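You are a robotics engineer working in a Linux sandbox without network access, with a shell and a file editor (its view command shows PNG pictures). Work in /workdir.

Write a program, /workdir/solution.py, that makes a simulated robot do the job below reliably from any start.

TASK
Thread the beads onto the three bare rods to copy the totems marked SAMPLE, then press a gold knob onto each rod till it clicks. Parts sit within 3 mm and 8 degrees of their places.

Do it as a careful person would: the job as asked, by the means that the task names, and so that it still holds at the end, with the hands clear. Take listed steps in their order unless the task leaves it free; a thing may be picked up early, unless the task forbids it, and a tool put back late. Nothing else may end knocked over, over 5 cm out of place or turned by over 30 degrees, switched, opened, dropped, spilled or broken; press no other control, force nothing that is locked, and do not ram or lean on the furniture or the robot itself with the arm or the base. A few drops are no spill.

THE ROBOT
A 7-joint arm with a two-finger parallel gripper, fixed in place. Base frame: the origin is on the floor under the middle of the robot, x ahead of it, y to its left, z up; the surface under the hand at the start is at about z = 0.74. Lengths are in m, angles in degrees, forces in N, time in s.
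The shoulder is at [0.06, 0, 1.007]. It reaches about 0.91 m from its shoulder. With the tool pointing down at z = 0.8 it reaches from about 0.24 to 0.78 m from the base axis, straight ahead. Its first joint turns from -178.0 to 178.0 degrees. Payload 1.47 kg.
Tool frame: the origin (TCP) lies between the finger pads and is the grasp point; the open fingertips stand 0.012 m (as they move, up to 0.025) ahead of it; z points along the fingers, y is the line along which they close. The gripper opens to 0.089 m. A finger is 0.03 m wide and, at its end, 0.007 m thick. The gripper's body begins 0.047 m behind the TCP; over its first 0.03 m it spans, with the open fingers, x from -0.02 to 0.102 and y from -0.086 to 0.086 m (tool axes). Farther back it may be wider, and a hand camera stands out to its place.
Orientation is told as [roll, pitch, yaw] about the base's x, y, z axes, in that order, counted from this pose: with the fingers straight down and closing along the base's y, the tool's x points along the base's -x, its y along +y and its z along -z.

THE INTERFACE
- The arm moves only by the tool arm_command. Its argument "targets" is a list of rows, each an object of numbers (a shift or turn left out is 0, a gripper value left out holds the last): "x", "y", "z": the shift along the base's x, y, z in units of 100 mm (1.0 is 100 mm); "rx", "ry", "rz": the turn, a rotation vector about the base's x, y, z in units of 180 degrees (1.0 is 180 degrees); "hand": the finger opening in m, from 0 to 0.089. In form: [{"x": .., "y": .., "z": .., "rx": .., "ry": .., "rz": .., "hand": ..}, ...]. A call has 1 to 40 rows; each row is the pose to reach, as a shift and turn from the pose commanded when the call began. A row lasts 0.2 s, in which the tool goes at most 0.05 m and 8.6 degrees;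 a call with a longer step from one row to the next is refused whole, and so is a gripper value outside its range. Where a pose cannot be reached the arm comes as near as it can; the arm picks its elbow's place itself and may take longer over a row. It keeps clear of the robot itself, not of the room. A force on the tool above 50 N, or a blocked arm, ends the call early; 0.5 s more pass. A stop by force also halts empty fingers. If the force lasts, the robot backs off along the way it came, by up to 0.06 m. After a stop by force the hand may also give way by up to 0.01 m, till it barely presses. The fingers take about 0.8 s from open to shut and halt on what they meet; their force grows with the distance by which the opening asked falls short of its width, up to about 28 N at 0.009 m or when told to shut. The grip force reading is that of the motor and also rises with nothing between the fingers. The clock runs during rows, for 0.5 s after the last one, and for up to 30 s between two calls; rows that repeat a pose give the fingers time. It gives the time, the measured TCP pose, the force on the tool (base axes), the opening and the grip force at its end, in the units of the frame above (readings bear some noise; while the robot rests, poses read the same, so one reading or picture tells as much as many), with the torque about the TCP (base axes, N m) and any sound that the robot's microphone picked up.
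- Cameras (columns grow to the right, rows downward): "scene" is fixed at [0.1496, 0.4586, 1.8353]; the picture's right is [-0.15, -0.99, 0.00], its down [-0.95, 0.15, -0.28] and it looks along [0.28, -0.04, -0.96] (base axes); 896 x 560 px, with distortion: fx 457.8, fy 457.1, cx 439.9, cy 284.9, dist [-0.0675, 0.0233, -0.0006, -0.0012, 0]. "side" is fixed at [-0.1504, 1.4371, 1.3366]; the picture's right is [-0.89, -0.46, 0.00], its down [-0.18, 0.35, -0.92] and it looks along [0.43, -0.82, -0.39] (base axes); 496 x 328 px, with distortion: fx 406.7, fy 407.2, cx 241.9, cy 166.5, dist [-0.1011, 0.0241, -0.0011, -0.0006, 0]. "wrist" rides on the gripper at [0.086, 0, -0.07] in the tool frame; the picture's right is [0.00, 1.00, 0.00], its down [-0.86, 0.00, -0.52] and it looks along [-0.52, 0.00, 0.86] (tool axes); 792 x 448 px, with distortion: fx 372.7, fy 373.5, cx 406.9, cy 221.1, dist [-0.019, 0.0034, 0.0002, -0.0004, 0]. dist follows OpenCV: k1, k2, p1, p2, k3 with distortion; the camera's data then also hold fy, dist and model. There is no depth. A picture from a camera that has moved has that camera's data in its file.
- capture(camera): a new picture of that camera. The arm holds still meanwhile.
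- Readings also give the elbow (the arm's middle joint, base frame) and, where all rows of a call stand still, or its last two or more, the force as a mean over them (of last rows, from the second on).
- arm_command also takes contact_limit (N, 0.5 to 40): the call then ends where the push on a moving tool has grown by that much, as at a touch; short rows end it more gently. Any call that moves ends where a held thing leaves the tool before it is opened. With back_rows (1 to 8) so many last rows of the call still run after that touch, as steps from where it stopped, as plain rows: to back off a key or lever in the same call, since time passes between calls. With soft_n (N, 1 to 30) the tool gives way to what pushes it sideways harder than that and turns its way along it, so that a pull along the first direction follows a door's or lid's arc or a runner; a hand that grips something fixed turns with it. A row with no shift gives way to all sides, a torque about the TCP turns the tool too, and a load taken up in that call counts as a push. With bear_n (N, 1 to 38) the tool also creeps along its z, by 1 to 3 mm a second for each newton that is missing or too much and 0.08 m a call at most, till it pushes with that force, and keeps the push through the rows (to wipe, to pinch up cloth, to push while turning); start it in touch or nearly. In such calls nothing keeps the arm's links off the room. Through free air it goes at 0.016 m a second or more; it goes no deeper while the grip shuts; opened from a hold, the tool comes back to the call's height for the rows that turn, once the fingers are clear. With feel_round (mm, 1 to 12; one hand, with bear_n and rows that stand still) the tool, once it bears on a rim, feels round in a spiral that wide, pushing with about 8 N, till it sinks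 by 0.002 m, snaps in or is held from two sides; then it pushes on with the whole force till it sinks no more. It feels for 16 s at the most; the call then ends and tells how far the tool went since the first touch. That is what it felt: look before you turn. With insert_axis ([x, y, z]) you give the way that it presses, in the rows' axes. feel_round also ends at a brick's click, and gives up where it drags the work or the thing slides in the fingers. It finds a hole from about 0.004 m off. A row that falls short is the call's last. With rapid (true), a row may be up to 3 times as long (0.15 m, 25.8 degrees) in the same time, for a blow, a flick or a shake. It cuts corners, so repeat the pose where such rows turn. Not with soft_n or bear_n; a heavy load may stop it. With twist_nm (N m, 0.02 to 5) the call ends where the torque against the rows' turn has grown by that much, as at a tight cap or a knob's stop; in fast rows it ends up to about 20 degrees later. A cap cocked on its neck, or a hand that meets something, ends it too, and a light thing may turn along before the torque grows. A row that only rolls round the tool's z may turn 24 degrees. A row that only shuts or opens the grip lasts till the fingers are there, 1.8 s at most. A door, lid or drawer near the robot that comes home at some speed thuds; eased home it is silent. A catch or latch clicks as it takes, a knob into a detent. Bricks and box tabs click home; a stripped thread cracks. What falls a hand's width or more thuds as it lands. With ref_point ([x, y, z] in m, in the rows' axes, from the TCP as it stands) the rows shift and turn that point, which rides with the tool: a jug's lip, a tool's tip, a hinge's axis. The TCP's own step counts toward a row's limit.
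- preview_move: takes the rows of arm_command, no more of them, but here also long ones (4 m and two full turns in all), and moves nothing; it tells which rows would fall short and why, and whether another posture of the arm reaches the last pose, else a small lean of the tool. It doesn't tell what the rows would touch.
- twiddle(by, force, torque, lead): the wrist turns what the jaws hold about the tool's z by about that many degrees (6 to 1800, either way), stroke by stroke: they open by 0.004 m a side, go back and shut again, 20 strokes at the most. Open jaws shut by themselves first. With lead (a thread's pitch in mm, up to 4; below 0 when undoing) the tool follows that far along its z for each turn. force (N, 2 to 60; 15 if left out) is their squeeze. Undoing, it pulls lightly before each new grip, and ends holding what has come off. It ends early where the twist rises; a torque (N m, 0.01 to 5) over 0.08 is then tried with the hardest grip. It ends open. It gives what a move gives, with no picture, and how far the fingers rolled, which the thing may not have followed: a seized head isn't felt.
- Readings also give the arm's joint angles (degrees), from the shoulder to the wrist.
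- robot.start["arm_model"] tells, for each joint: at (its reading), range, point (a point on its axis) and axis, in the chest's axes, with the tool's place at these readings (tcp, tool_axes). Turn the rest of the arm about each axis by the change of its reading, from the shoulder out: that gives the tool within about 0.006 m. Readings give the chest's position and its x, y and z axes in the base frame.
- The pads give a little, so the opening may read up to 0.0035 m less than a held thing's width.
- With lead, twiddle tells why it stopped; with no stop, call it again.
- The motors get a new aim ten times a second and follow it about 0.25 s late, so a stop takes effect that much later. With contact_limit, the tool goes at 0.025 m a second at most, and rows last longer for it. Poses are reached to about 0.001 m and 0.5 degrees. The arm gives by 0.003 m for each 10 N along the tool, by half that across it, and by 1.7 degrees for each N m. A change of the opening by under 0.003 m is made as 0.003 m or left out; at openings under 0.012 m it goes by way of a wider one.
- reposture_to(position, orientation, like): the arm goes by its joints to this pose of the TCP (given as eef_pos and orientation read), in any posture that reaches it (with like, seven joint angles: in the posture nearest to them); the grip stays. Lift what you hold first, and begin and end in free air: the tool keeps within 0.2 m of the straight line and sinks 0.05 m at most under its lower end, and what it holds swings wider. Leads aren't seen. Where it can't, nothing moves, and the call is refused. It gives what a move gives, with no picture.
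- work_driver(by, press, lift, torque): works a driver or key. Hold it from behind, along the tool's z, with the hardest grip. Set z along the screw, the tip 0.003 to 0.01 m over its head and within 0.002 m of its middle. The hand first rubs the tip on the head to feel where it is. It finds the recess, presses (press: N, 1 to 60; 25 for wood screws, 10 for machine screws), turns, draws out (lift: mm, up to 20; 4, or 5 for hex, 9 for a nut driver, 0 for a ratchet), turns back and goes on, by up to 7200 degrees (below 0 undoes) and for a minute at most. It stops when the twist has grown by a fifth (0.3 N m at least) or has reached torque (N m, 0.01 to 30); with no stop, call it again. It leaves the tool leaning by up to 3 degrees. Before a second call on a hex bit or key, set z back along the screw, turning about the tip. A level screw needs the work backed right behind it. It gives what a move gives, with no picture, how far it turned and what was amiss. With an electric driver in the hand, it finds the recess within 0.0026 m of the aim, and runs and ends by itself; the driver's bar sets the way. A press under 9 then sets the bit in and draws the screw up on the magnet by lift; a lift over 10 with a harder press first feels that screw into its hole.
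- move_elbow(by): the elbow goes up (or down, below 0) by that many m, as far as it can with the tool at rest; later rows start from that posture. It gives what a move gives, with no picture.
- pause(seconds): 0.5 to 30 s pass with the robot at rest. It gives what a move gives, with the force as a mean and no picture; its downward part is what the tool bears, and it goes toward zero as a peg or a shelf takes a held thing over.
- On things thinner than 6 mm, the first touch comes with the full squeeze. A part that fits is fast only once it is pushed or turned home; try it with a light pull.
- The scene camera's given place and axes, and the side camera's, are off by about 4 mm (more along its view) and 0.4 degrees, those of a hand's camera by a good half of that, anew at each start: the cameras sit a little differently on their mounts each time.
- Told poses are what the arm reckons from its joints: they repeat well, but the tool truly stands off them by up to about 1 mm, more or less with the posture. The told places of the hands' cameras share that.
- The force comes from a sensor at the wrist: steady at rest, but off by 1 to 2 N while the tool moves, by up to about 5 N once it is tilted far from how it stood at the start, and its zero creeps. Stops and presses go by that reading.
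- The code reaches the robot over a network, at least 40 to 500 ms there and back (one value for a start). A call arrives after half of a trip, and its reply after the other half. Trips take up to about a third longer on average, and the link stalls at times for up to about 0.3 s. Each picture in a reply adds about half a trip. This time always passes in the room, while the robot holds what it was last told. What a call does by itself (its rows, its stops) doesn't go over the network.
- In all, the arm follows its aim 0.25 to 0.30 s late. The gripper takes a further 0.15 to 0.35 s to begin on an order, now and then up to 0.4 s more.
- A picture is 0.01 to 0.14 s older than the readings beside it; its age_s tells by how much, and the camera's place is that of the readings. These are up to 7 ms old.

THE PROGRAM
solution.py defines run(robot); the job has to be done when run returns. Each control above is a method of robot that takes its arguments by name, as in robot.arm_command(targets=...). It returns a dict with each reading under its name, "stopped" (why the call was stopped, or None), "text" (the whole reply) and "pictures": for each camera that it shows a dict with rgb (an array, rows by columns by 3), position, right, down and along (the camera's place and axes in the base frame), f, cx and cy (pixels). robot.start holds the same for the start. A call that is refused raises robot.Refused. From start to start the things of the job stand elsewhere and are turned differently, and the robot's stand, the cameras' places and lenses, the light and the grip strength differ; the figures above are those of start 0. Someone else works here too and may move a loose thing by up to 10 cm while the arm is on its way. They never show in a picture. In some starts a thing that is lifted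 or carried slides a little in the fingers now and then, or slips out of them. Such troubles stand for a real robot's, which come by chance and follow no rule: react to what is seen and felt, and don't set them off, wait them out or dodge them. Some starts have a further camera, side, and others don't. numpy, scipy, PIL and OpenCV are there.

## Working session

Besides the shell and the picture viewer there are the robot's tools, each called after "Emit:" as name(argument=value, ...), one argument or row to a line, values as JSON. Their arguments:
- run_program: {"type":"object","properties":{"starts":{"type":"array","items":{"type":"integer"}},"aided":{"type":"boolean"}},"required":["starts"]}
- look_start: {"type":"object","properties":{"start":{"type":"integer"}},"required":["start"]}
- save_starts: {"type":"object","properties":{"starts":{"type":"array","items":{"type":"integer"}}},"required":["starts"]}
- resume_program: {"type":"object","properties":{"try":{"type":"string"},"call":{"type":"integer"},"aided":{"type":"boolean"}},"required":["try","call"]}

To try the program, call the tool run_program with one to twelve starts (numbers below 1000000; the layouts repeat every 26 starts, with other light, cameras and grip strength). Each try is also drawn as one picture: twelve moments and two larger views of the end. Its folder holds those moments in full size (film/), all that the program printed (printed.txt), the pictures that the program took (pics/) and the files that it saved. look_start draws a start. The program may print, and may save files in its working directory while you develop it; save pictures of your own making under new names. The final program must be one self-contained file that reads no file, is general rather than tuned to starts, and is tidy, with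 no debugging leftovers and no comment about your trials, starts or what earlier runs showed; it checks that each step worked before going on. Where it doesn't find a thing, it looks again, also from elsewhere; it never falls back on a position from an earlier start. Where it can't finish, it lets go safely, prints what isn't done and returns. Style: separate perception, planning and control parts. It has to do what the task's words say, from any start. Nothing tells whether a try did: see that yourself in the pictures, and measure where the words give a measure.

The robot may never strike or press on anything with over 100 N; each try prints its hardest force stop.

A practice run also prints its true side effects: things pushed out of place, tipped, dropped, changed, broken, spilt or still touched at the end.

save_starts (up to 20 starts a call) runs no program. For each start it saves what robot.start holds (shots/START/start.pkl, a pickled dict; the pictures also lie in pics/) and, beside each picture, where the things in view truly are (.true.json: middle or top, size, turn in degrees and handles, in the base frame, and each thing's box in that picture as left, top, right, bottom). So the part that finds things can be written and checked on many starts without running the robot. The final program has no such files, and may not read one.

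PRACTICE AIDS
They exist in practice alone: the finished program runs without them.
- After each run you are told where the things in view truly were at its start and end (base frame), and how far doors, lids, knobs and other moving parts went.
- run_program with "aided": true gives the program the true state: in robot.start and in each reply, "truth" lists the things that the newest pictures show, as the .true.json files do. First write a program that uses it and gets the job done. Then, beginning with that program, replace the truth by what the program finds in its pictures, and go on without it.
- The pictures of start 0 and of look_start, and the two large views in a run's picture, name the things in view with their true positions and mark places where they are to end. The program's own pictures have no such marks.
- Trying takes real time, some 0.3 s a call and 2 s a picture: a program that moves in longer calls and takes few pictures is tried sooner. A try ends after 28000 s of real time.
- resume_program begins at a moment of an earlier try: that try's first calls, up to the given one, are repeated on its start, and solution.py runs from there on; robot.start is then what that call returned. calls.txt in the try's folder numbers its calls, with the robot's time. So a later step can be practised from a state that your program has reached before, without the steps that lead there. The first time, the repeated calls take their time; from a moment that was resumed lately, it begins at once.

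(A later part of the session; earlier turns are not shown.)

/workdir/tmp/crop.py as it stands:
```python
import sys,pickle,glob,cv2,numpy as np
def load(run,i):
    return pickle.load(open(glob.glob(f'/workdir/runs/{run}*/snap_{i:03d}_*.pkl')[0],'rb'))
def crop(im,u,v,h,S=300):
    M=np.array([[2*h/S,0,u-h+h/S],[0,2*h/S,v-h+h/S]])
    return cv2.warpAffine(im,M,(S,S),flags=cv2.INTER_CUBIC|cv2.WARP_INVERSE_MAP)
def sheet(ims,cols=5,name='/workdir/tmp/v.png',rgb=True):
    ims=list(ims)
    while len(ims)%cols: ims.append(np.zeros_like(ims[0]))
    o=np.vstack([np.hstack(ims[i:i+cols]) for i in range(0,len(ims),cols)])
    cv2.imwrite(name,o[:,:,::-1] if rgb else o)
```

```bash
cd /workdir; ls; ls runs dev tmp; cat dev/base.py; cat dev/fit0.py
```

```text
dev
pics
runs
shots
solution.py
start0
tmp
dev:
ba.py
ba2.py
ba3.py
ba4.py
base.py
fit0.py

runs:
002_start1
004_start0
005_start0
006_start21
007_start21
008_start21
009_start21
010_start21

tmp:
col.py
crop.py
he21.pkl
m0.png
m12.png
m18.png
m24.png
m6.png
mont.py
pr.sh
sheet.py
v.png
import numpy as np, cv2, pickle, time
from scipy.spatial.transform import Rotation as Rot
R0=np.diag([-1.,1,-1]); SH=np.array([0.06,0,1.007])
def toolR(psi,tilt):
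    a,t=np.radians([psi,tilt]); h=np.array([np.cos(a),np.sin(a),0]); up=np.array([0,0,1.])
    x=np.cos(t)*h+np.sin(t)*up; z=np.sin(t)*h-np.cos(t)*up
    return np.c_[x,np.cross(z,x),z]
def readR(r): return Rot.from_euler('xyz',r['orientation'],degrees=True).as_matrix()@R0
def az(p): return np.degrees(np.arctan2(p[1]-SH[1],p[0]-SH[0]))
def rad(p): return np.hypot(p[1]-SH[1],p[0]-SH[0])
class Cam:
    def __init__(s,p):
        s.p=np.array(p['position'],float); s.R=np.array([p['right'],p['down'],p['along']],float)
        s.K=np.array([[p['f'],0,p['cx']],[0,p.get('fy',p['f']),p['cy']],[0,0,1]]); s.d=np.array(p.get('dist',[0]*5),float); s.rgb=p.get('rgb')
    def ray(s,uv):
        n=cv2.undistortPoints(np.array(uv,float).reshape(-1,1,2),s.K,s.d).reshape(-1,2)
        d=np.c_[n,np.ones(len(n))]@s.R
        return d/np.linalg.norm(d,axis=1,keepdims=True)
    def onz(s,uv,z):
        d=s.ray(uv); return s.p+d*((z-s.p[2])/d[:,2:3])
    def proj(s,P):
        c=(np.array(P,float).reshape(-1,3)-s.p)@s.R.T
        return cv2.projectPoints(c,np.zeros(3),np.zeros(3),s.K,s.d)[0].reshape(-1,2)
class Arm:
    def __init__(s,robot):
        s.r=robot; s.n=0; s.take(robot.start)
        x=s.R[:,1]; psi=np.degrees(np.arctan2(x[0],-x[1])); 
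        q=s.last['joint angles']; guess=-(q[6])
        d=psi-az(s.p); s.delta=d+360*round((guess-d)/360); s.tilt=np.degrees(np.arctan2(s.R[2,0],-s.R[2,2]))
    def take(s,r):
        s.last=r; s.p=np.array(r['eef_pos']); s.R=readR(r); return r
    def send(s,poses,hand=None,tag='',**kw):
        rows=[]
        for p,R in poses:
            d=(p-s.p)*10; w=Rot.from_matrix(R@s.R.T).as_rotvec()/np.pi
            row=dict(x=d[0],y=d[1],z=d[2],rx=w[0],ry=w[1],rz=w[2])
            if hand is not None: row['hand']=hand
            rows.append({k:float(v) for k,v in row.items()})
        r=s.take(s.r.arm_command(targets=rows,**kw))
        e=(s.p-poses[-1][0])*1000; ea=np.degrees(Rot.from_matrix(s.R@poses[-1][1].T).as_rotvec())
        if r["stopped"]: r=dict(r,stopped="STOP "+r["stopped"][:60])
        extra={k:v for k,v in r.items() if not k.startswith("stopped") and k not in("mean force",'stopped','clock','eef_pos','orientation','ft_force','torque','gripper_width','grip_force','joint angles','elbow',"joints allow a turn about the tool's z of",'chest position','chest axes','truth','text','pictures')}
        print(tag,r['eef_pos'],'e',e.round(1),ea.round(1),'q',np.round(r['joint angles']).astype(int),'F',r['ft_force'],'T',r['torque'],'w',r['gripper_width'],r['grip_force'],'t',r['clock'],r['stopped'] or '',extra or '')
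        return r
    def go(s,p,delta=None,tilt=None,hand=None,step=0.04,hold=1,psi=None,**kw):
        p=np.array(p,float)
        if psi is not None: delta=(psi-az(p)+180)%360-180
        delta=s.delta if delta is None else delta; tilt=s.tilt if tilt is None else tilt
        a=np.array([rad(s.p),az(s.p),s.p[2],s.delta,s.tilt]); b=np.array([rad(p),az(p),p[2],delta,tilt])
        def pose(u):
            v=a+(b-a)*u; return np.array([SH[0]+v[0]*np.cos(np.radians(v[1])),v[0]*np.sin(np.radians(v[1])),v[2]]),toolR(v[1]+v[3],v[4])
        d=b-a; L=np.linalg.norm([d[0],np.radians(d[1])*max(a[0],b[0]),d[2]]); A=np.hypot(d[1]+d[3],d[4])
        n=max(1,int(np.ceil(max(L/step,A/7.5))))
        ps=[pose(i/n) for i in list(range(1,n+1))+[n]*hold]
        for i in range(0,len(ps),40): r=s.send(ps[i:i+40],hand,'go',**kw)
        s.delta,s.tilt=delta,tilt
        return r
    def line(s,p,hand=None,step=0.04,hold=1,**kw):
        p=np.array(p,float); psi=az(s.p)+s.delta; R=toolR(psi,s.tilt)
        n=max(1,int(np.ceil(np.linalg.norm(p-s.p)/step)))
        r=s.send([(s.p+(p-s.p)*i/n,R) for i in list(range(1,n+1))+[n]*hold],hand,'line',**kw)
        s.delta=psi-az(s.p); return r
    def grip(s,w,n=1): return s.send([(s.p,s.R)]*n,w,'grip')
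    def snap(s,name=None,cam='wrist'):
        r=s.r.capture(camera=cam); s.n+=1
        pickle.dump(dict(pic=r['pictures'][cam],read={k:v for k,v in s.last.items() if k!='pictures'}),open(f'snap_{s.n:03d}_{name or cam}.pkl','wb'))
        print('snap',s.n,name)
        return Cam(r['pictures'][cam])
def hd(psi): return np.array([np.cos(np.radians(psi)),np.sin(np.radians(psi)),0])
UP=np.array([0,0,1.])
def tipz(w): return 0.012-0.042039+np.sqrt(0.055**2-(w/2-0.0089)**2)
def pinch(w,hg,tilt,g=0.002):
    s,c=np.sin(np.radians(tilt)),np.cos(np.radians(tilt))
    mx=min(0.015,(hg-g)/(s+0.6*c)) if tilt>1 else 0.015
    return np.array([mx-0.015,0,tipz(w)-(hg-g-mx*s)/c])
import sys; sys.path.insert(0,'/workdir/dev'); sys.path.insert(0,'/workdir/tmp')
import numpy as np, cv2, pickle, glob
from scipy.spatial.transform import Rotation as Rot
from scipy.ndimage import gaussian_filter1d
from scipy.optimize import least_squares
from crop import *
UP=np.array([0,0,1.])
class View:
    def __init__(s,p):
        s.p0=np.array(p['position'],float); R=np.array([p['right'],p['down'],p['along']],float); u,_,v=np.linalg.svd(R); s.R0=u@v
        s.p,s.R=s.p0,s.R0
        s.f=np.array([p['f'],p['fy']]); s.c=np.array([p['cx'],p['cy']]); s.d=np.array(p['dist'],float); s.rgb=p['rgb']
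        s.F=cv2.cvtColor(s.rgb.astype(np.float32),cv2.COLOR_RGB2YCrCb)*np.float32([0.5,1,1])
    def fix(s,e,dp=0):
        s.p=s.p0+e[:3]@s.R0+dp; s.R=Rot.from_rotvec(e[3:6]).as_matrix()@s.R0
    def proj(s,P):
        c=(np.asarray(P)-s.p)@s.R.T; x=c[...,0]/c[...,2]; y=c[...,1]/c[...,2]; r=x*x+y*y
        k1,k2,p1,p2,k3=s.d; g=1+r*(k1+r*(k2+r*k3))
        return np.stack([x*g+2*p1*x*y+p2*(r+2*x*x),y*g+p1*(r+2*y*y)+2*p2*x*y],-1)*s.f+s.c
    def ray(s,uv):
        K=np.array([[s.f[0],0,s.c[0]],[0,s.f[1],s.c[1]],[0,0,1]])
        n=cv2.undistortPoints(np.array(uv,float).reshape(-1,1,2),K,s.d).reshape(-1,2)
        d=np.c_[n,np.ones(len(n))]@s.R
        return d/np.linalg.norm(d,axis=1,keepdims=True)
    def onz(s,uv,z):
        d=s.ray(uv); return s.p+d*((z-s.p[2])/d[:,2:3])
def frame(a):
    a=a/np.linalg.norm(a); u=np.cross(a,[0,0,1.] if abs(a[2])<0.9 else [1.,0,0]); u/=np.linalg.norm(u); return np.c_[u,np.cross(a,u),a]
A=np.linspace(0,2*np.pi,64,endpoint=False); CS=np.c_[np.cos(A),np.sin(A)]
def cloud(prof):
    prof=np.asarray(prof,float)/1000
    return np.concatenate([np.c_[r*CS,np.full(len(A),z)] for r,z in prof])
def hull(v,P):
    uv=v.proj(P); i=cv2.convexHull(uv.astype(np.float32),returnPoints=False)[:,0]
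    return uv[i]
def sdist(H,X):
    E=np.roll(H,-1,0)-H; L=np.linalg.norm(E,axis=1); k=L>1e-4; N=np.c_[E[k,1],-E[k,0]]/L[k,None]
    return (X@N.T-(N*H[k]).sum(1)).max(1)
def resample(H,step=2.0):
    E=np.roll(H,-1,0)-H; L=np.linalg.norm(E,axis=1); S=np.r_[0,np.cumsum(L)]
    t=np.linspace(0,S[-1],max(16,int(S[-1]/step)),endpoint=False); i=np.searchsorted(S,t,'right')-1
    return H[i]+E[i]*((t-S[i])/L[i])[:,None], np.c_[E[i,1],-E[i,0]]/L[i,None]
def edges(v,uv,n,reach):
    o=np.arange(-reach-2,reach+2.01,0.5); t=np.c_[-n[:,1],n[:,0]]
    pr=0
    for k in (-1,0,1):
        q=(uv[:,None]+k*t[:,None]+o[None,:,None]*n[:,None]).astype(np.float32)
        pr=pr+cv2.remap(v.F,q[...,0],q[...,1],cv2.INTER_CUBIC,borderMode=cv2.BORDER_REPLICATE)/3
    g=np.linalg.norm(gaussian_filter1d(pr,1.5,axis=1,order=1,mode='nearest'),axis=2)*2
    pk=(g[:,1:-1]>=g[:,:-2])&(g[:,1:-1]>g[:,2:])&(np.abs(o[1:-1])<=reach)
    sc=np.where(pk,g[:,1:-1]*np.exp(-0.5*(o[1:-1]/reach)**2),0); j=sc.argmax(1)+1; r=np.arange(len(uv))
    a,b,c=g[r,j-1],g[r,j],g[r,j+1]
    off=o[j]+0.25*(a-c)/np.minimum(a-2*b+c,-1e-6)
    ok=(sc.max(1)>0)&(b>1.2)&(uv[:,0]>3)&(uv[:,1]>3)&(uv[:,0]<788)&(uv[:,1]<444)
    return (uv+off[:,None]*n)[ok],b[ok]
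def draw(v,Hs,ctr,h,pts=None,S=400):
    im=crop(v.rgb,ctr[0],ctr[1],h,S).copy(); T=lambda x:((x-ctr+h)*S/(2*h)-0.5)
    for H in Hs: 
        for p in T(resample(H,3*2*h/S*2)[0]): cv2.circle(im,tuple(np.round(p).astype(int)),0,(0,255,255),-1)
    if pts is not None:
        for p in T(pts): cv2.circle(im,tuple(np.round(p).astype(int)),1,(255,0,255),-1)
    return im
```

```bash
cd /workdir; cat dev/ba.py; cat dev/ba3.py; cat tmp/crop.py; cat tmp/pr.sh; cat tmp/sheet.py
```

```text
from fit0 import *
import json
views={i:View(load('006',i)['pic']) for i in list(range(1,30))}
T={x['name'][:-5]:np.array(x['centre']) for x in json.load(open('/workdir/shots/21/pics/000_scene.true.json'))['things'] if 'bead' in x['name']}
del T['white ball']
def profiles(q):
    a=np.radians(np.linspace(-55.1,55.1,13))
    return dict(disc=[(q[0],0),(q[1],q[2]),(26,6),(q[1],12-q[2]),(q[0],12)],
      ball=[(19.5*np.cos(t)*q[3]+19.5*(1-q[3]),16+19.5*np.sin(t)) for t in a],
      barrel=[(q[4],0),(q[5],7),(15,14),(q[5],21),(q[4],28)],
      diamond=[(q[6],0),(22.5,12-q[7]),(22.5,12+q[7]),(q[6],24)],
      bell=[(q[8],0),(q[9],3),(q[10],6),(q[11],10),(q[12],14),(q[13],18),(q[14],21),(q[15],24)])
H=dict(disc=12,ball=32,barrel=28,diamond=24,bell=24)
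q0=np.array([22,25.5,3,1,12,14.3,10,4,22,24,23.7,22.3,20,17,14,10,4.6,1.3,0.0])
names=list(T); vi=list(views)
x=np.r_[np.zeros(6),q0,np.concatenate([T[n][:2]*1000 for n in names]),np.zeros(3*len(vi))]; x0=x.copy()
def unpack(x):
    e=np.r_[x[:3]/1000,np.radians(x[3:6])]; q=x[6:6+len(q0)]; P=x[6+len(q0):][:2*len(names)].reshape(-1,2)/1000; dv=x[-3*len(vi):].reshape(-1,3)/1000
    for k,i in enumerate(vi): views[i].fix(e,dv[k])
    return q,{n:np.r_[P[k],0.74] for k,n in enumerate(names)}
def models(q):
    pr=profiles(q); return {k:(cloud(pr[k]),cloud([(q[16],H[k]-q[17])])) for k in pr}
q,P=unpack(x); M=models(q); pairs=[]
for i,v in views.items():
    for n in names:
        c=P[n]+UP*0.012
        if (c-v.p)@v.R[2]<0.05 or np.linalg.norm(c-v.p)>0.36 or -(c-v.p)[2]/np.linalg.norm(c-v.p)<0.6: continue
        h=hull(v,M[n.split()[1]][0]+P[n])
        if h.min()<5 or h[:,0].max()>787 or h[:,1].max()>440: continue
        if (( h[:,1]>270)&((h[:,0]<275)|(h[:,0]>540))).any(): continue
        pairs.append((i,n))
print(len(pairs))
for reach in (12,6,3,2,2):
    q,P=unpack(x); M=models(q); obs=[]
    for i,n in pairs:
        for j in (0,1):
            if j==1 and reach>4: continue
            h=hull(views[i],M[n.split()[1]][j]+P[n]); X,w=edges(views[i],*resample(h,3),min(reach,2) if j else reach); obs.append((i,n,j,X))
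    def res(x):
        q,P=unpack(x); M=models(q)
        r=[(sdist(hull(views[i],M[n.split()[1]][j]+P[n]),X)-q[18]*(1-j)) for i,n,j,X in obs]
        return np.concatenate(r+[(x[6:6+len(q0)]-q0)*(1 if reach<4 else 10),x[-3*len(vi):]*3])
    # sparse jac
    from scipy.sparse import lil_matrix
    r0=res(x); S=lil_matrix((len(r0),len(x))); k=0
    for i,n,j,X in obs:
        m=len(X); S[k:k+m,:6+len(q0)]=1; a=6+len(q0)+2*names.index(n); S[k:k+m,a:a+2]=1; a=len(x)-3*len(vi)+3*vi.index(i); S[k:k+m,a:a+3]=1; k+=m
    S[k:k+len(q0),6:6+len(q0)]=1; k+=len(q0)
    for j in range(3*len(vi)): S[k+j,len(x)-3*len(vi)+j]=1
    from scipy.optimize._numdiff import approx_derivative,group_columns
    G=group_columns(S)
    for it in range(3):
        r=res(x); J=approx_derivative(res,x,method='2-point',abs_step=0.02,sparsity=(S.tocsr(),G)).toarray()
        w=1/(1+(r/(reach/4))**2); w[k-len(q0):]=1
        x=x-np.linalg.solve(J.T@(J*w[:,None])+1e-6*np.eye(len(x)),J.T@(w*r))
    r=res(x); print(reach,'mad',np.median(np.abs(r)).round(3),x[:6].round(2))
q,P=unpack(x); M=models(q)
print(q.round(2)); print({n:((P[n]-T[n])[:2]*1000).round(1).tolist() for n in names}); print(x[-3*len(vi):].reshape(-1,3).round(1).T)
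pickle.dump(x[:6],open('/workdir/tmp/he21.pkl','wb'))
ims=[]
for i,n in pairs:
    v=views[i]
    if np.linalg.norm(P[n]-v.p)<0.2:
        hs=[hull(v,m+P[n]) for m in M[n.split()[1]]]; ims.append(draw(v,hs,hs[0].mean(0),np.ptp(hs[0],axis=0).max()*0.6,S=300))
sheet(ims[:15])
src=open('/workdir/dev/ba2.py').read()
exec(src[:src.index('# plate')]); exec(src[src.index('# knobs'):])
IDS=[(8,9),(10,11),(1,3)]
q0=np.array([9.5,11.5,2,12,11.2,9.8,7.8,5.2,35])
x0=np.r_[q0,686,238,752,85,15, 655,377,752,45,15, 572,46,752,-165,15]
m=lambda x:[(views[i],kpts(kprof(x[:9]),x[9+5*k:14+5*k])) for k,ids in enumerate(IDS) for i in ids]
x=fit(m,x0,np.r_[np.ones(9)*5,np.ones(15)*0.03],(10,6,4))
x=fit(m,x,np.r_[np.ones(9)*0.7,np.ones(15)*0.03],(3,2,2,2))
print(kprof(x[:9].round(2)),x[9:].reshape(3,5))
ims=[]
for v,P in m(x): h=hull(v,P); ims.append(draw(v,[h],h.mean(0),np.ptp(h,axis=0).max()*0.6,S=260))
sheet(ims,6)
# sample side view rectified
v=View(load('005',2)['pictures']['wrist']); v1=View(load('005',1)['pictures']['wrist'])
def tri(a,b):
    d1=v.ray([a])[0]; d2=v1.ray([b])[0]; A=sum(np.eye(3)-np.outer(d,d) for d in (d1,d2)); return np.linalg.solve(A,sum((np.eye(3)-np.outer(d,d))@p for d,p in((d1,v.p),(d2,v1.p))))
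f=lambda u,w:[791.5-u/2,447.5-w/2]
outs=[]
for a,b in (((728,936-896),(751,79)),((1013,1014-896),(994,159))):
    t=tri(f(*a),f(*b)); print('tip',t*1000, np.linalg.norm(t-v.p))
    d=(t-v.p)*[1,1,0]; d/=np.linalg.norm(d); r=np.cross(d,UP)
    U,Z=np.meshgrid(np.arange(-32,32,1/5.),np.arange(1012,812,-1/5.))
    P=np.r_[t[:2],0]+U[...,None]*r/1000+Z[...,None]*UP/1000; q=v.proj(P).astype(np.float32)
    im=cv2.remap(v.rgb,q[...,0],q[...,1],cv2.INTER_CUBIC)
    for z in range(830,1012,10): cv2.line(im,(0,(1012-z)*5),(12,(1012-z)*5),(255,255,0)); cv2.putText(im,str(z),(0,(1012-z)*5-2),0,0.35,(255,255,0))
    outs.append(im)
a=cv2.imread('/workdir/tmp/v.png')[:,:,::-1]; b=np.hstack(outs); b=np.pad(b,((0,0),(0,a.shape[1]-b.shape[1]),(0,0)))
cv2.imwrite('/workdir/tmp/v.png',np.vstack([a,b])[:,:,::-1])
im=cv2.imread('/workdir/tmp/v.png')[260:,:640]; cv2.imwrite('/workdir/tmp/v.png',cv2.resize(im,None,fx=1.5,fy=1.5,interpolation=cv2.INTER_CUBIC))
import sys,pickle,glob,cv2,numpy as np
def load(run,i):
    return pickle.load(open(glob.glob(f'/workdir/runs/{run}*/snap_{i:03d}_*.pkl')[0],'rb'))
def crop(im,u,v,h,S=300):
    M=np.array([[2*h/S,0,u-h+h/S],[0,2*h/S,v-h+h/S]])
    return cv2.warpAffine(im,M,(S,S),flags=cv2.INTER_CUBIC|cv2.WARP_INVERSE_MAP)
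def sheet(ims,cols=5,name='/workdir/tmp/v.png',rgb=True):
    ims=list(ims)
    while len(ims)%cols: ims.append(np.zeros_like(ims[0]))
    o=np.vstack([np.hstack(ims[i:i+cols]) for i in range(0,len(ims),cols)])
    cv2.imwrite(name,o[:,:,::-1] if rgb else o)
#!/bin/bash
sed -e 's/stopped in row \([0-9]*\): the force on the tool changed.*got"}/STOP\1/' -e 's/ q \[[^]]*\]//' -e "s/{'mean force': \[[^]]*\]}//" /workdir/runs/$1*/printed.txt | cut -c1-${2:-220}
import sys,pickle,glob,cv2,numpy as np
run=sys.argv[1]; ids=[int(x) for x in sys.argv[2].split(',')]; cols=int(sys.argv[3]) if len(sys.argv)>3 else 2
ims=[]
for i in ids:
    f=glob.glob(f'/workdir/runs/{run}*/snap_{i:03d}_*.pkl')[0]
    im=pickle.load(open(f,'rb'))['pic']['rgb'][:,:,::-1].copy()
    im=cv2.resize(im,(792,448)) if im.shape[1]!=792 else im
    cv2.putText(im,f.split('/')[-1][5:-4],(5,20),0,0.6,(0,255,255),1); ims.append(im)
while len(ims)%cols: ims.append(np.zeros_like(ims[0]))
cv2.imwrite('/workdir/tmp/v.png',np.vstack([np.hstack(ims[i:i+cols]) for i in range(0,len(ims),cols)]))
```

View /workdir/start0/pics/000_scene.png

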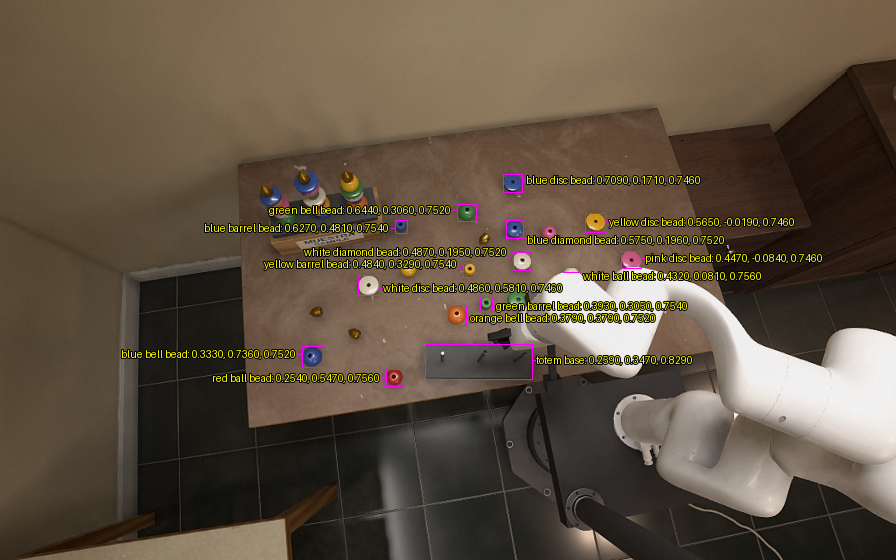

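```bash
cd /workdir; python3 -c "
import cv2,numpy as np,pickle
ims=[]
for s in (2,5,8,13,17,22):
    d=pickle.load(open(f'shots/{s}/start.pkl','rb')); im=d['pictures']['scene']['rgb'][:,:,::-1].copy(); cv2.putText(im,str(s),(5,25),0,0.8,(0,255,255),2); ims.append(im)
cv2.imwrite('tmp/v.png',np.vstack([np.hstack(ims[i:i+2]) for i in (0,2,4)]))
d=pickle.load(open('shots/0/start.pkl','rb')); print(d.keys()); print(d['arm_model']); print({k:v for k,v in d['pictures']['wrist'].items() if k!='rgb'})
"; cat shots/0/pics/000_scene.true.json | head -c 1200
```

```text
dict_keys(['stopped', 'text', 'clock', 'eef_pos', 'orientation', 'ft_force', 'torque', 'gripper_width', 'grip_force', 'joint angles', 'elbow', 'chest position', 'chest axes', 'pictures', 'arm_model'])
{'at': [53.28, -27.08, 0.11, 134.13, 0.03, 72.95, -126.63], 'range': [[-175.0, 175.0], [-116.0, 118.0], [-175.0, 175.0], [-3.0, 181.0], [-175.0, 175.0], [-95.0, 178.0], [-175.0, 175.0]], 'point': [[0.06, 0.0, 0.0], [0.06, 0.0, 0.0], [-0.0197, -0.1069, 0.2609], [0.0081, -0.0694, 0.2848], [0.217, 0.2117, 0.2585], [0.217, 0.2117, 0.2585], [0.2624, 0.2726, 0.1615]], 'axis': [[0.0, 0.0, 1.0], [-0.8016, 0.5979, 0.0], [-0.2721, -0.3649, 0.8904], [-0.8026, 0.5965, -0.0009], [0.5705, 0.7672, -0.2932], [-0.8025, 0.5966, -0.0004], [0.0003, -0.0003, -1.0]], 'slides': [False, False, False, False, False, False, False], 'tcp': [0.2624, 0.2726, 0.0117], 'tool_axes': [[-1.0, 0.0001, -0.0003], [0.0001, 1.0, -0.0003], [0.0003, -0.0003, -1.0]]}
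{'position': array([0.1775, 0.2728, 1.0891]), 'right': array([ 4.0e-04,  1.0e+00, -1.6e-03]), 'down': array([8.557e-01, 5.000e-04, 5.175e-01]), 'along': array([ 0.5175, -0.0015, -0.8556]), 'f': 372.7, 'cx': 406.9, 'cy': 221.1, 'fy': 373.5, 'dist': array([-0.019 ,  0.0034,  0.0002, -0.0004,  0.    ]), 'model': 'radial', 'age_s': 0.033}
{"time_s": 0.0, "things": [{"name": "totem base", "centre": [0.259, 0.347, 0.829], "size": [0.25, 0.08, 0.178], "yaw": 81.0, "tilt": 0, "foot_top_z": [0.74, 0.918], "box": [425, 344, 532, 379]}, {"name": "green bell bead", "centre": [0.644, 0.306, 0.752], "size": [0.048, 0.048, 0.024], "yaw": -106.0, "tilt": 0, "foot_top_z": [0.74, 0.764], "box": [457, 204, 476, 221]}, {"name": "white ball bead", "centre": [0.432, 0.081, 0.756], "size": [0.039, 0.039, 0.032], "yaw": -72.0, "tilt": 0, "foot_top_z": [0.74, 0.772], "box": [563, 267, 579, 272]}, {"name": "pink disc bead", "centre": [0.447, -0.084, 0.746], "size": [0.052, 0.052, 0.012], "yaw": -81.0, "tilt": 0, "foot_top_z": [0.74, 0.752], "box": [621, 251, 641, 268]}, {"name": "yellow barrel bead", "centre": [0.484, 0.329, 0.754], "size": [0.03, 0.03, 0.028], "yaw": -8.0, "tilt": 0, "foot_top_z": [0.74, 0.768], "box": [463, 263, 475, 277]}, {"name": "blue diamond bead", "centre": [0.575, 0.196, 0.752], "size": [0.045, 0.045, 0.024], "yaw": 24.0, "tilt": 0, "foot_top_z": [0.74, 0.764], "box": [506, 220, 523, 238]}, {"name": "blue bell bead", "centre": [0.333, 0.736, 0.752], "size": [0.048, 0.048, 0.024], "yaw": -78.0, "tilt": 0, "foot_t
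```

View /workdir/tmp/v.png

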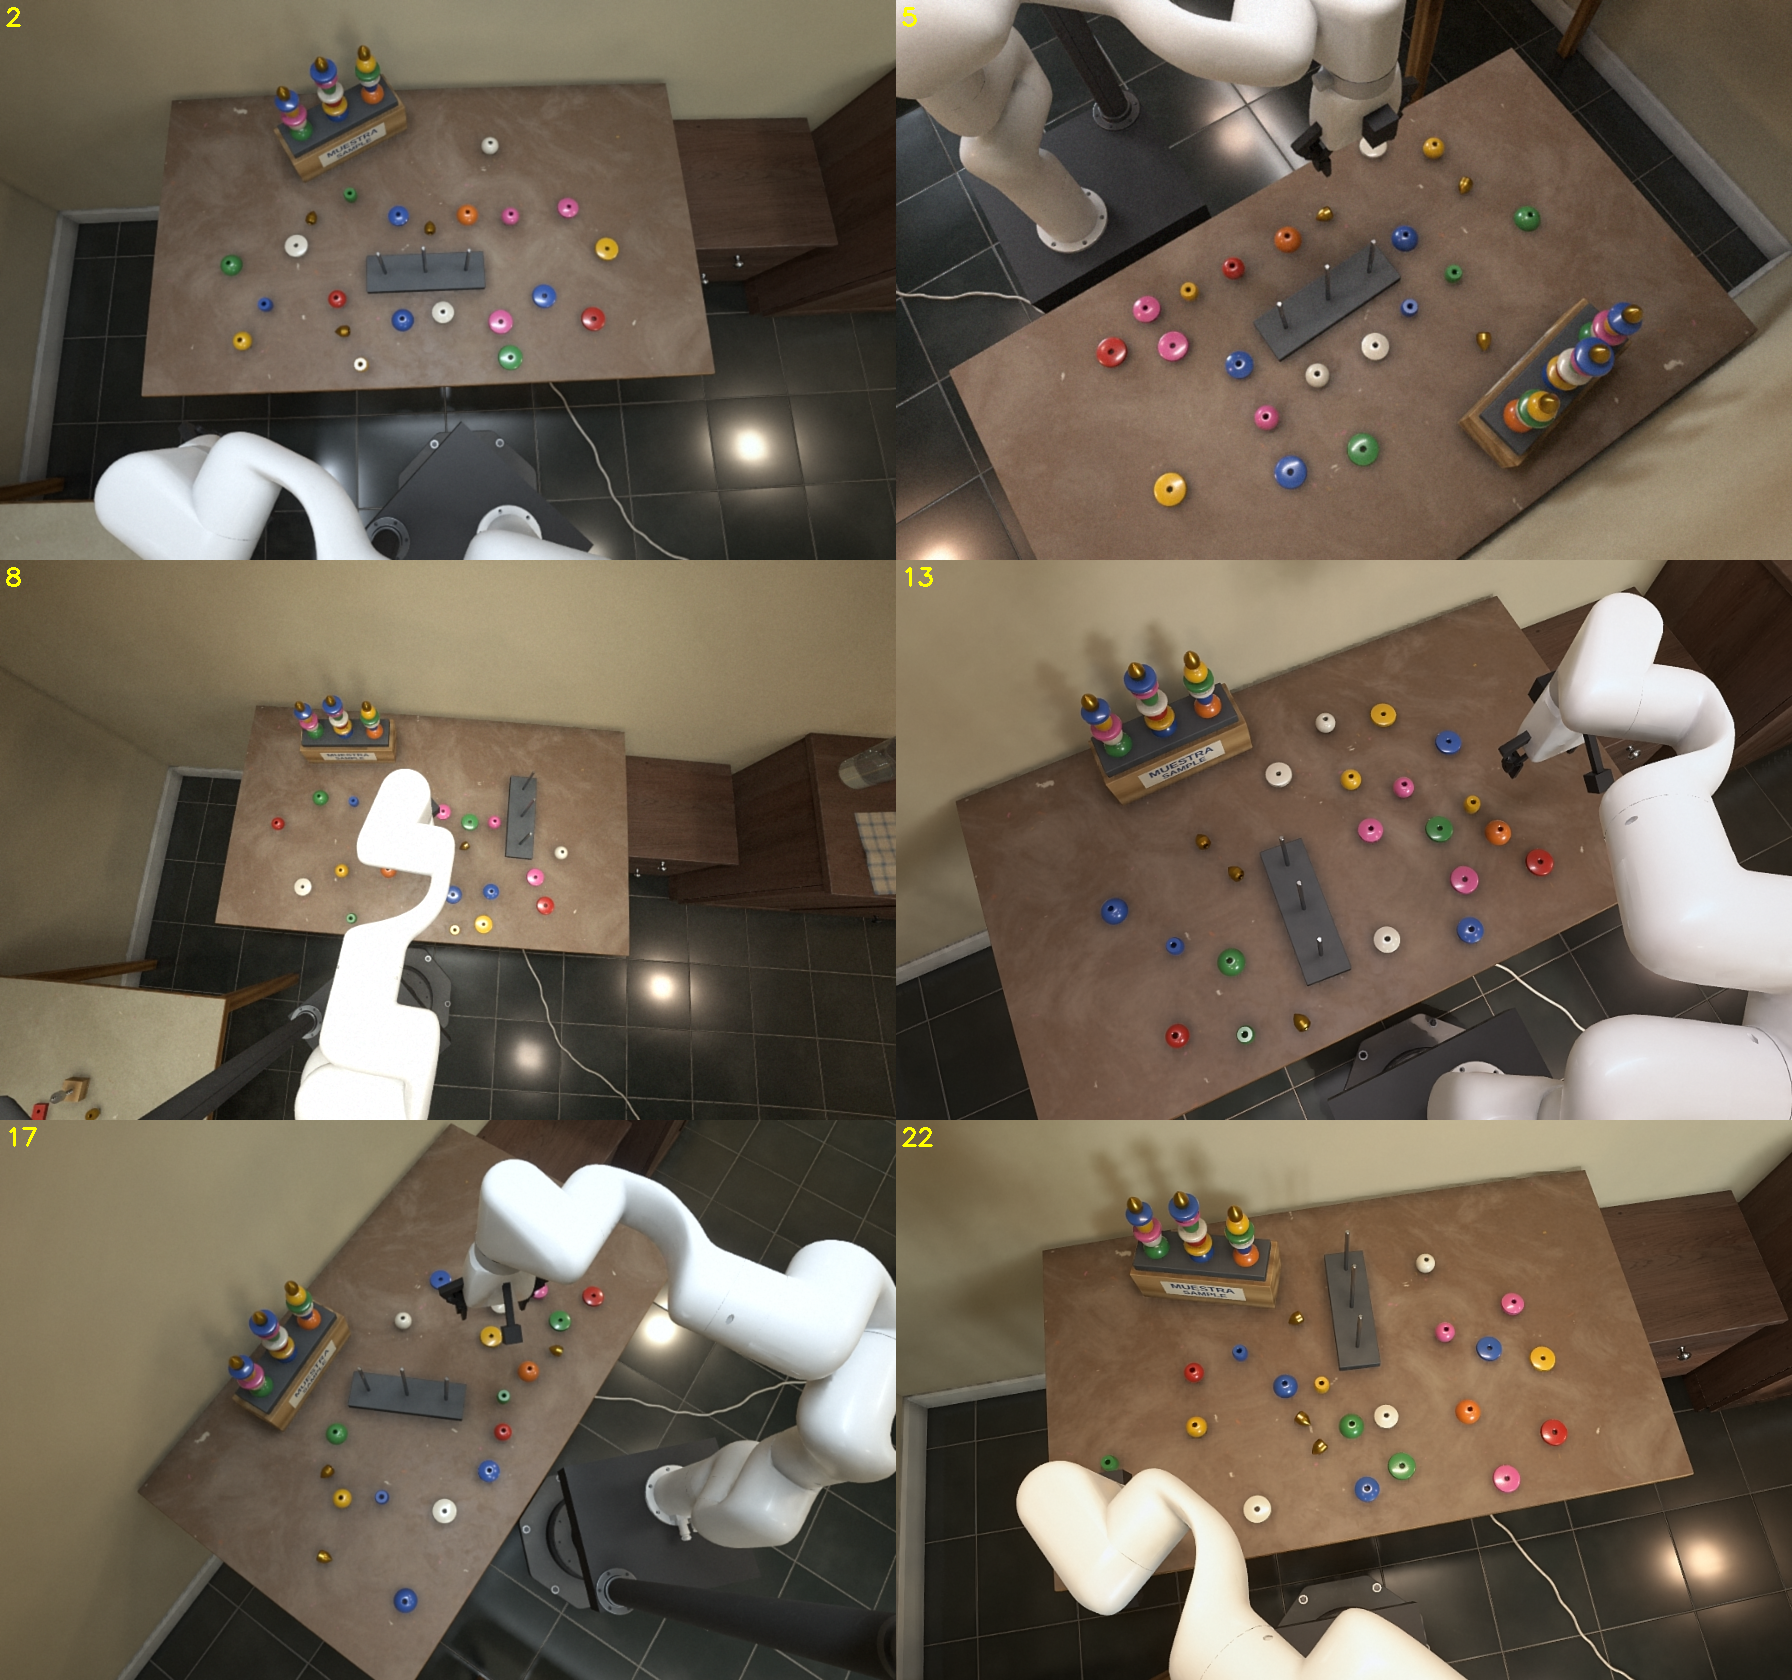

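```bash
cd /workdir; ls runs/006*/ | grep snap | tr '\n' ' '; echo; ls runs/007*/ | grep snap | tr '\n' ' '; echo;  ls runs/009*/ | grep snap | tr '\n' ' '; cat dev/ba2.py; python3 tmp/sheet.py 007 2,3,4,5,6,7 2
```

```text
snap_001_rods.pkl snap_002_rods.pkl snap_003_rods.pkl snap_004_rods.pkl snap_005_rodnear.pkl snap_006_rodnear.pkl snap_007_rodnear.pkl snap_008_knob.pkl snap_009_knob.pkl snap_010_knob.pkl snap_011_knob.pkl snap_012_ball.pkl snap_013_ball.pkl snap_014_bell.pkl snap_015_bell.pkl snap_016_disc.pkl snap_017_disc.pkl snap_018_barrel.pkl snap_019_barrel.pkl snap_020_wball.pkl snap_021_wball.pkl snap_022_wdia.pkl snap_023_wdia.pkl snap_024_obell.pkl snap_025_obell.pkl snap_026_pdia.pkl snap_027_pdia.pkl snap_028_ydisc.pkl snap_029_ydisc.pkl snap_030_w.pkl snap_031_w.pkl snap_032_w.pkl snap_033_w.pkl 
snap_001_held0.pkl snap_002_held.pkl snap_003_over.pkl snap_004_try.pkl snap_005_try.pkl snap_006_try.pkl snap_007_down.pkl snap_008_after.pkl snap_009_held0.pkl snap_010_held.pkl snap_011_over.pkl snap_012_try.pkl snap_013_try.pkl snap_014_try.pkl snap_015_down.pkl snap_016_after.pkl snap_017_held0.pkl snap_018_held.pkl snap_019_over.pkl snap_020_try.pkl snap_021_try.pkl snap_022_down.pkl snap_023_after.pkl snap_024_end.pkl 
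snap_001_held.pkl snap_002_held.pkl snap_003_over.pkl snap_004_over.pkl snap_005_over.pkl snap_006_in.pkl snap_007_in.pkl snap_008_in.pkl snap_009_in.pkl snap_010_open.pkl snap_011_back.pkl from fit0 import *
he=pickle.load(open('/workdir/tmp/he21.pkl','rb')); e=np.r_[he[:3]/1000,np.radians(he[3:])]
views={i:View(load('006',i)['pic']) for i in list(range(1,30))}
for v in views.values(): v.fix(e)
np.set_printoptions(suppress=True,precision=2,linewidth=160)
def fit(models,x0,prior,reaches):
    x=x0.copy()
    for reach in reaches:
        obs=[edges(v,*resample(hull(v,P),1.5),reach)[0] for v,P in models(x)]
        res=lambda x: np.concatenate([sdist(hull(v,P),X) for (v,P),X in zip(models(x),obs)]+[(x-x0)*prior])
        x=least_squares(res,x,loss='cauchy',f_scale=reach/4,diff_step=None,x_scale=1.0).x
    print('mad',np.median(np.abs(res(x))))
    return x
# plate
def plate(x):
    c,s=np.cos(np.radians(x[2])),np.sin(np.radians(x[2]))
    P=np.array([[a*x[3]/2,b*x[4]/2,z] for a in np.linspace(-1,1,2) for b in (-1,1) for z in (0,x[5])])
    return (P@np.array([[c,s,0],[-s,c,0],[0,0,1]])+[x[0],x[1],740])/1000
x=fit(lambda x:[(views[i],plate(x)) for i in (2,3,5,6,7)],np.array([480,50,-90,250,80,14.]),0.01,(8,4,2)); print('plate',x)
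ims=[]
for k,(y,z) in enumerate(((-35,894),(50,918),(135,894))):
    vs={0:(2,4,5,6,1),1:(1,2,3,4,5,6,7),2:(2,6,7)}[k]
    m=lambda x:[(views[i],cloud([(x[3],0)])+x[:3]/1000) for i in vs]
    best=None
    x=fit(m,np.array([480,y,z,2.8]),np.array([0.01,0.01,0.01,3]),(5,3,2,1.5)); print('tip',x)
    for v,P in m(x): h=hull(v,P); ims.append(draw(v,[h,hull(v,cloud([(4,-1.3),(4,-30)])+x[:3]/1000)],h.mean(0),20,S=200))
sheet(ims,8)
# knobs
def kprof(q): return [(q[0],0),(q[1],q[2]),(q[1],q[3]),(q[4],q[3]+4),(q[5],q[3]+8),(q[6],q[3]+12),(q[7],q[3]+16),(0.8,q[8])]
def kaxis(p): a,t=np.radians(p[3:5]); return np.array([np.cos(a)*np.cos(t),np.sin(a)*np.cos(t),-np.sin(t)])
def kpts(pr,p): return (cloud(pr)-[0,0,0.012])@frame(kaxis(p)).T+p[:3]/1000
```

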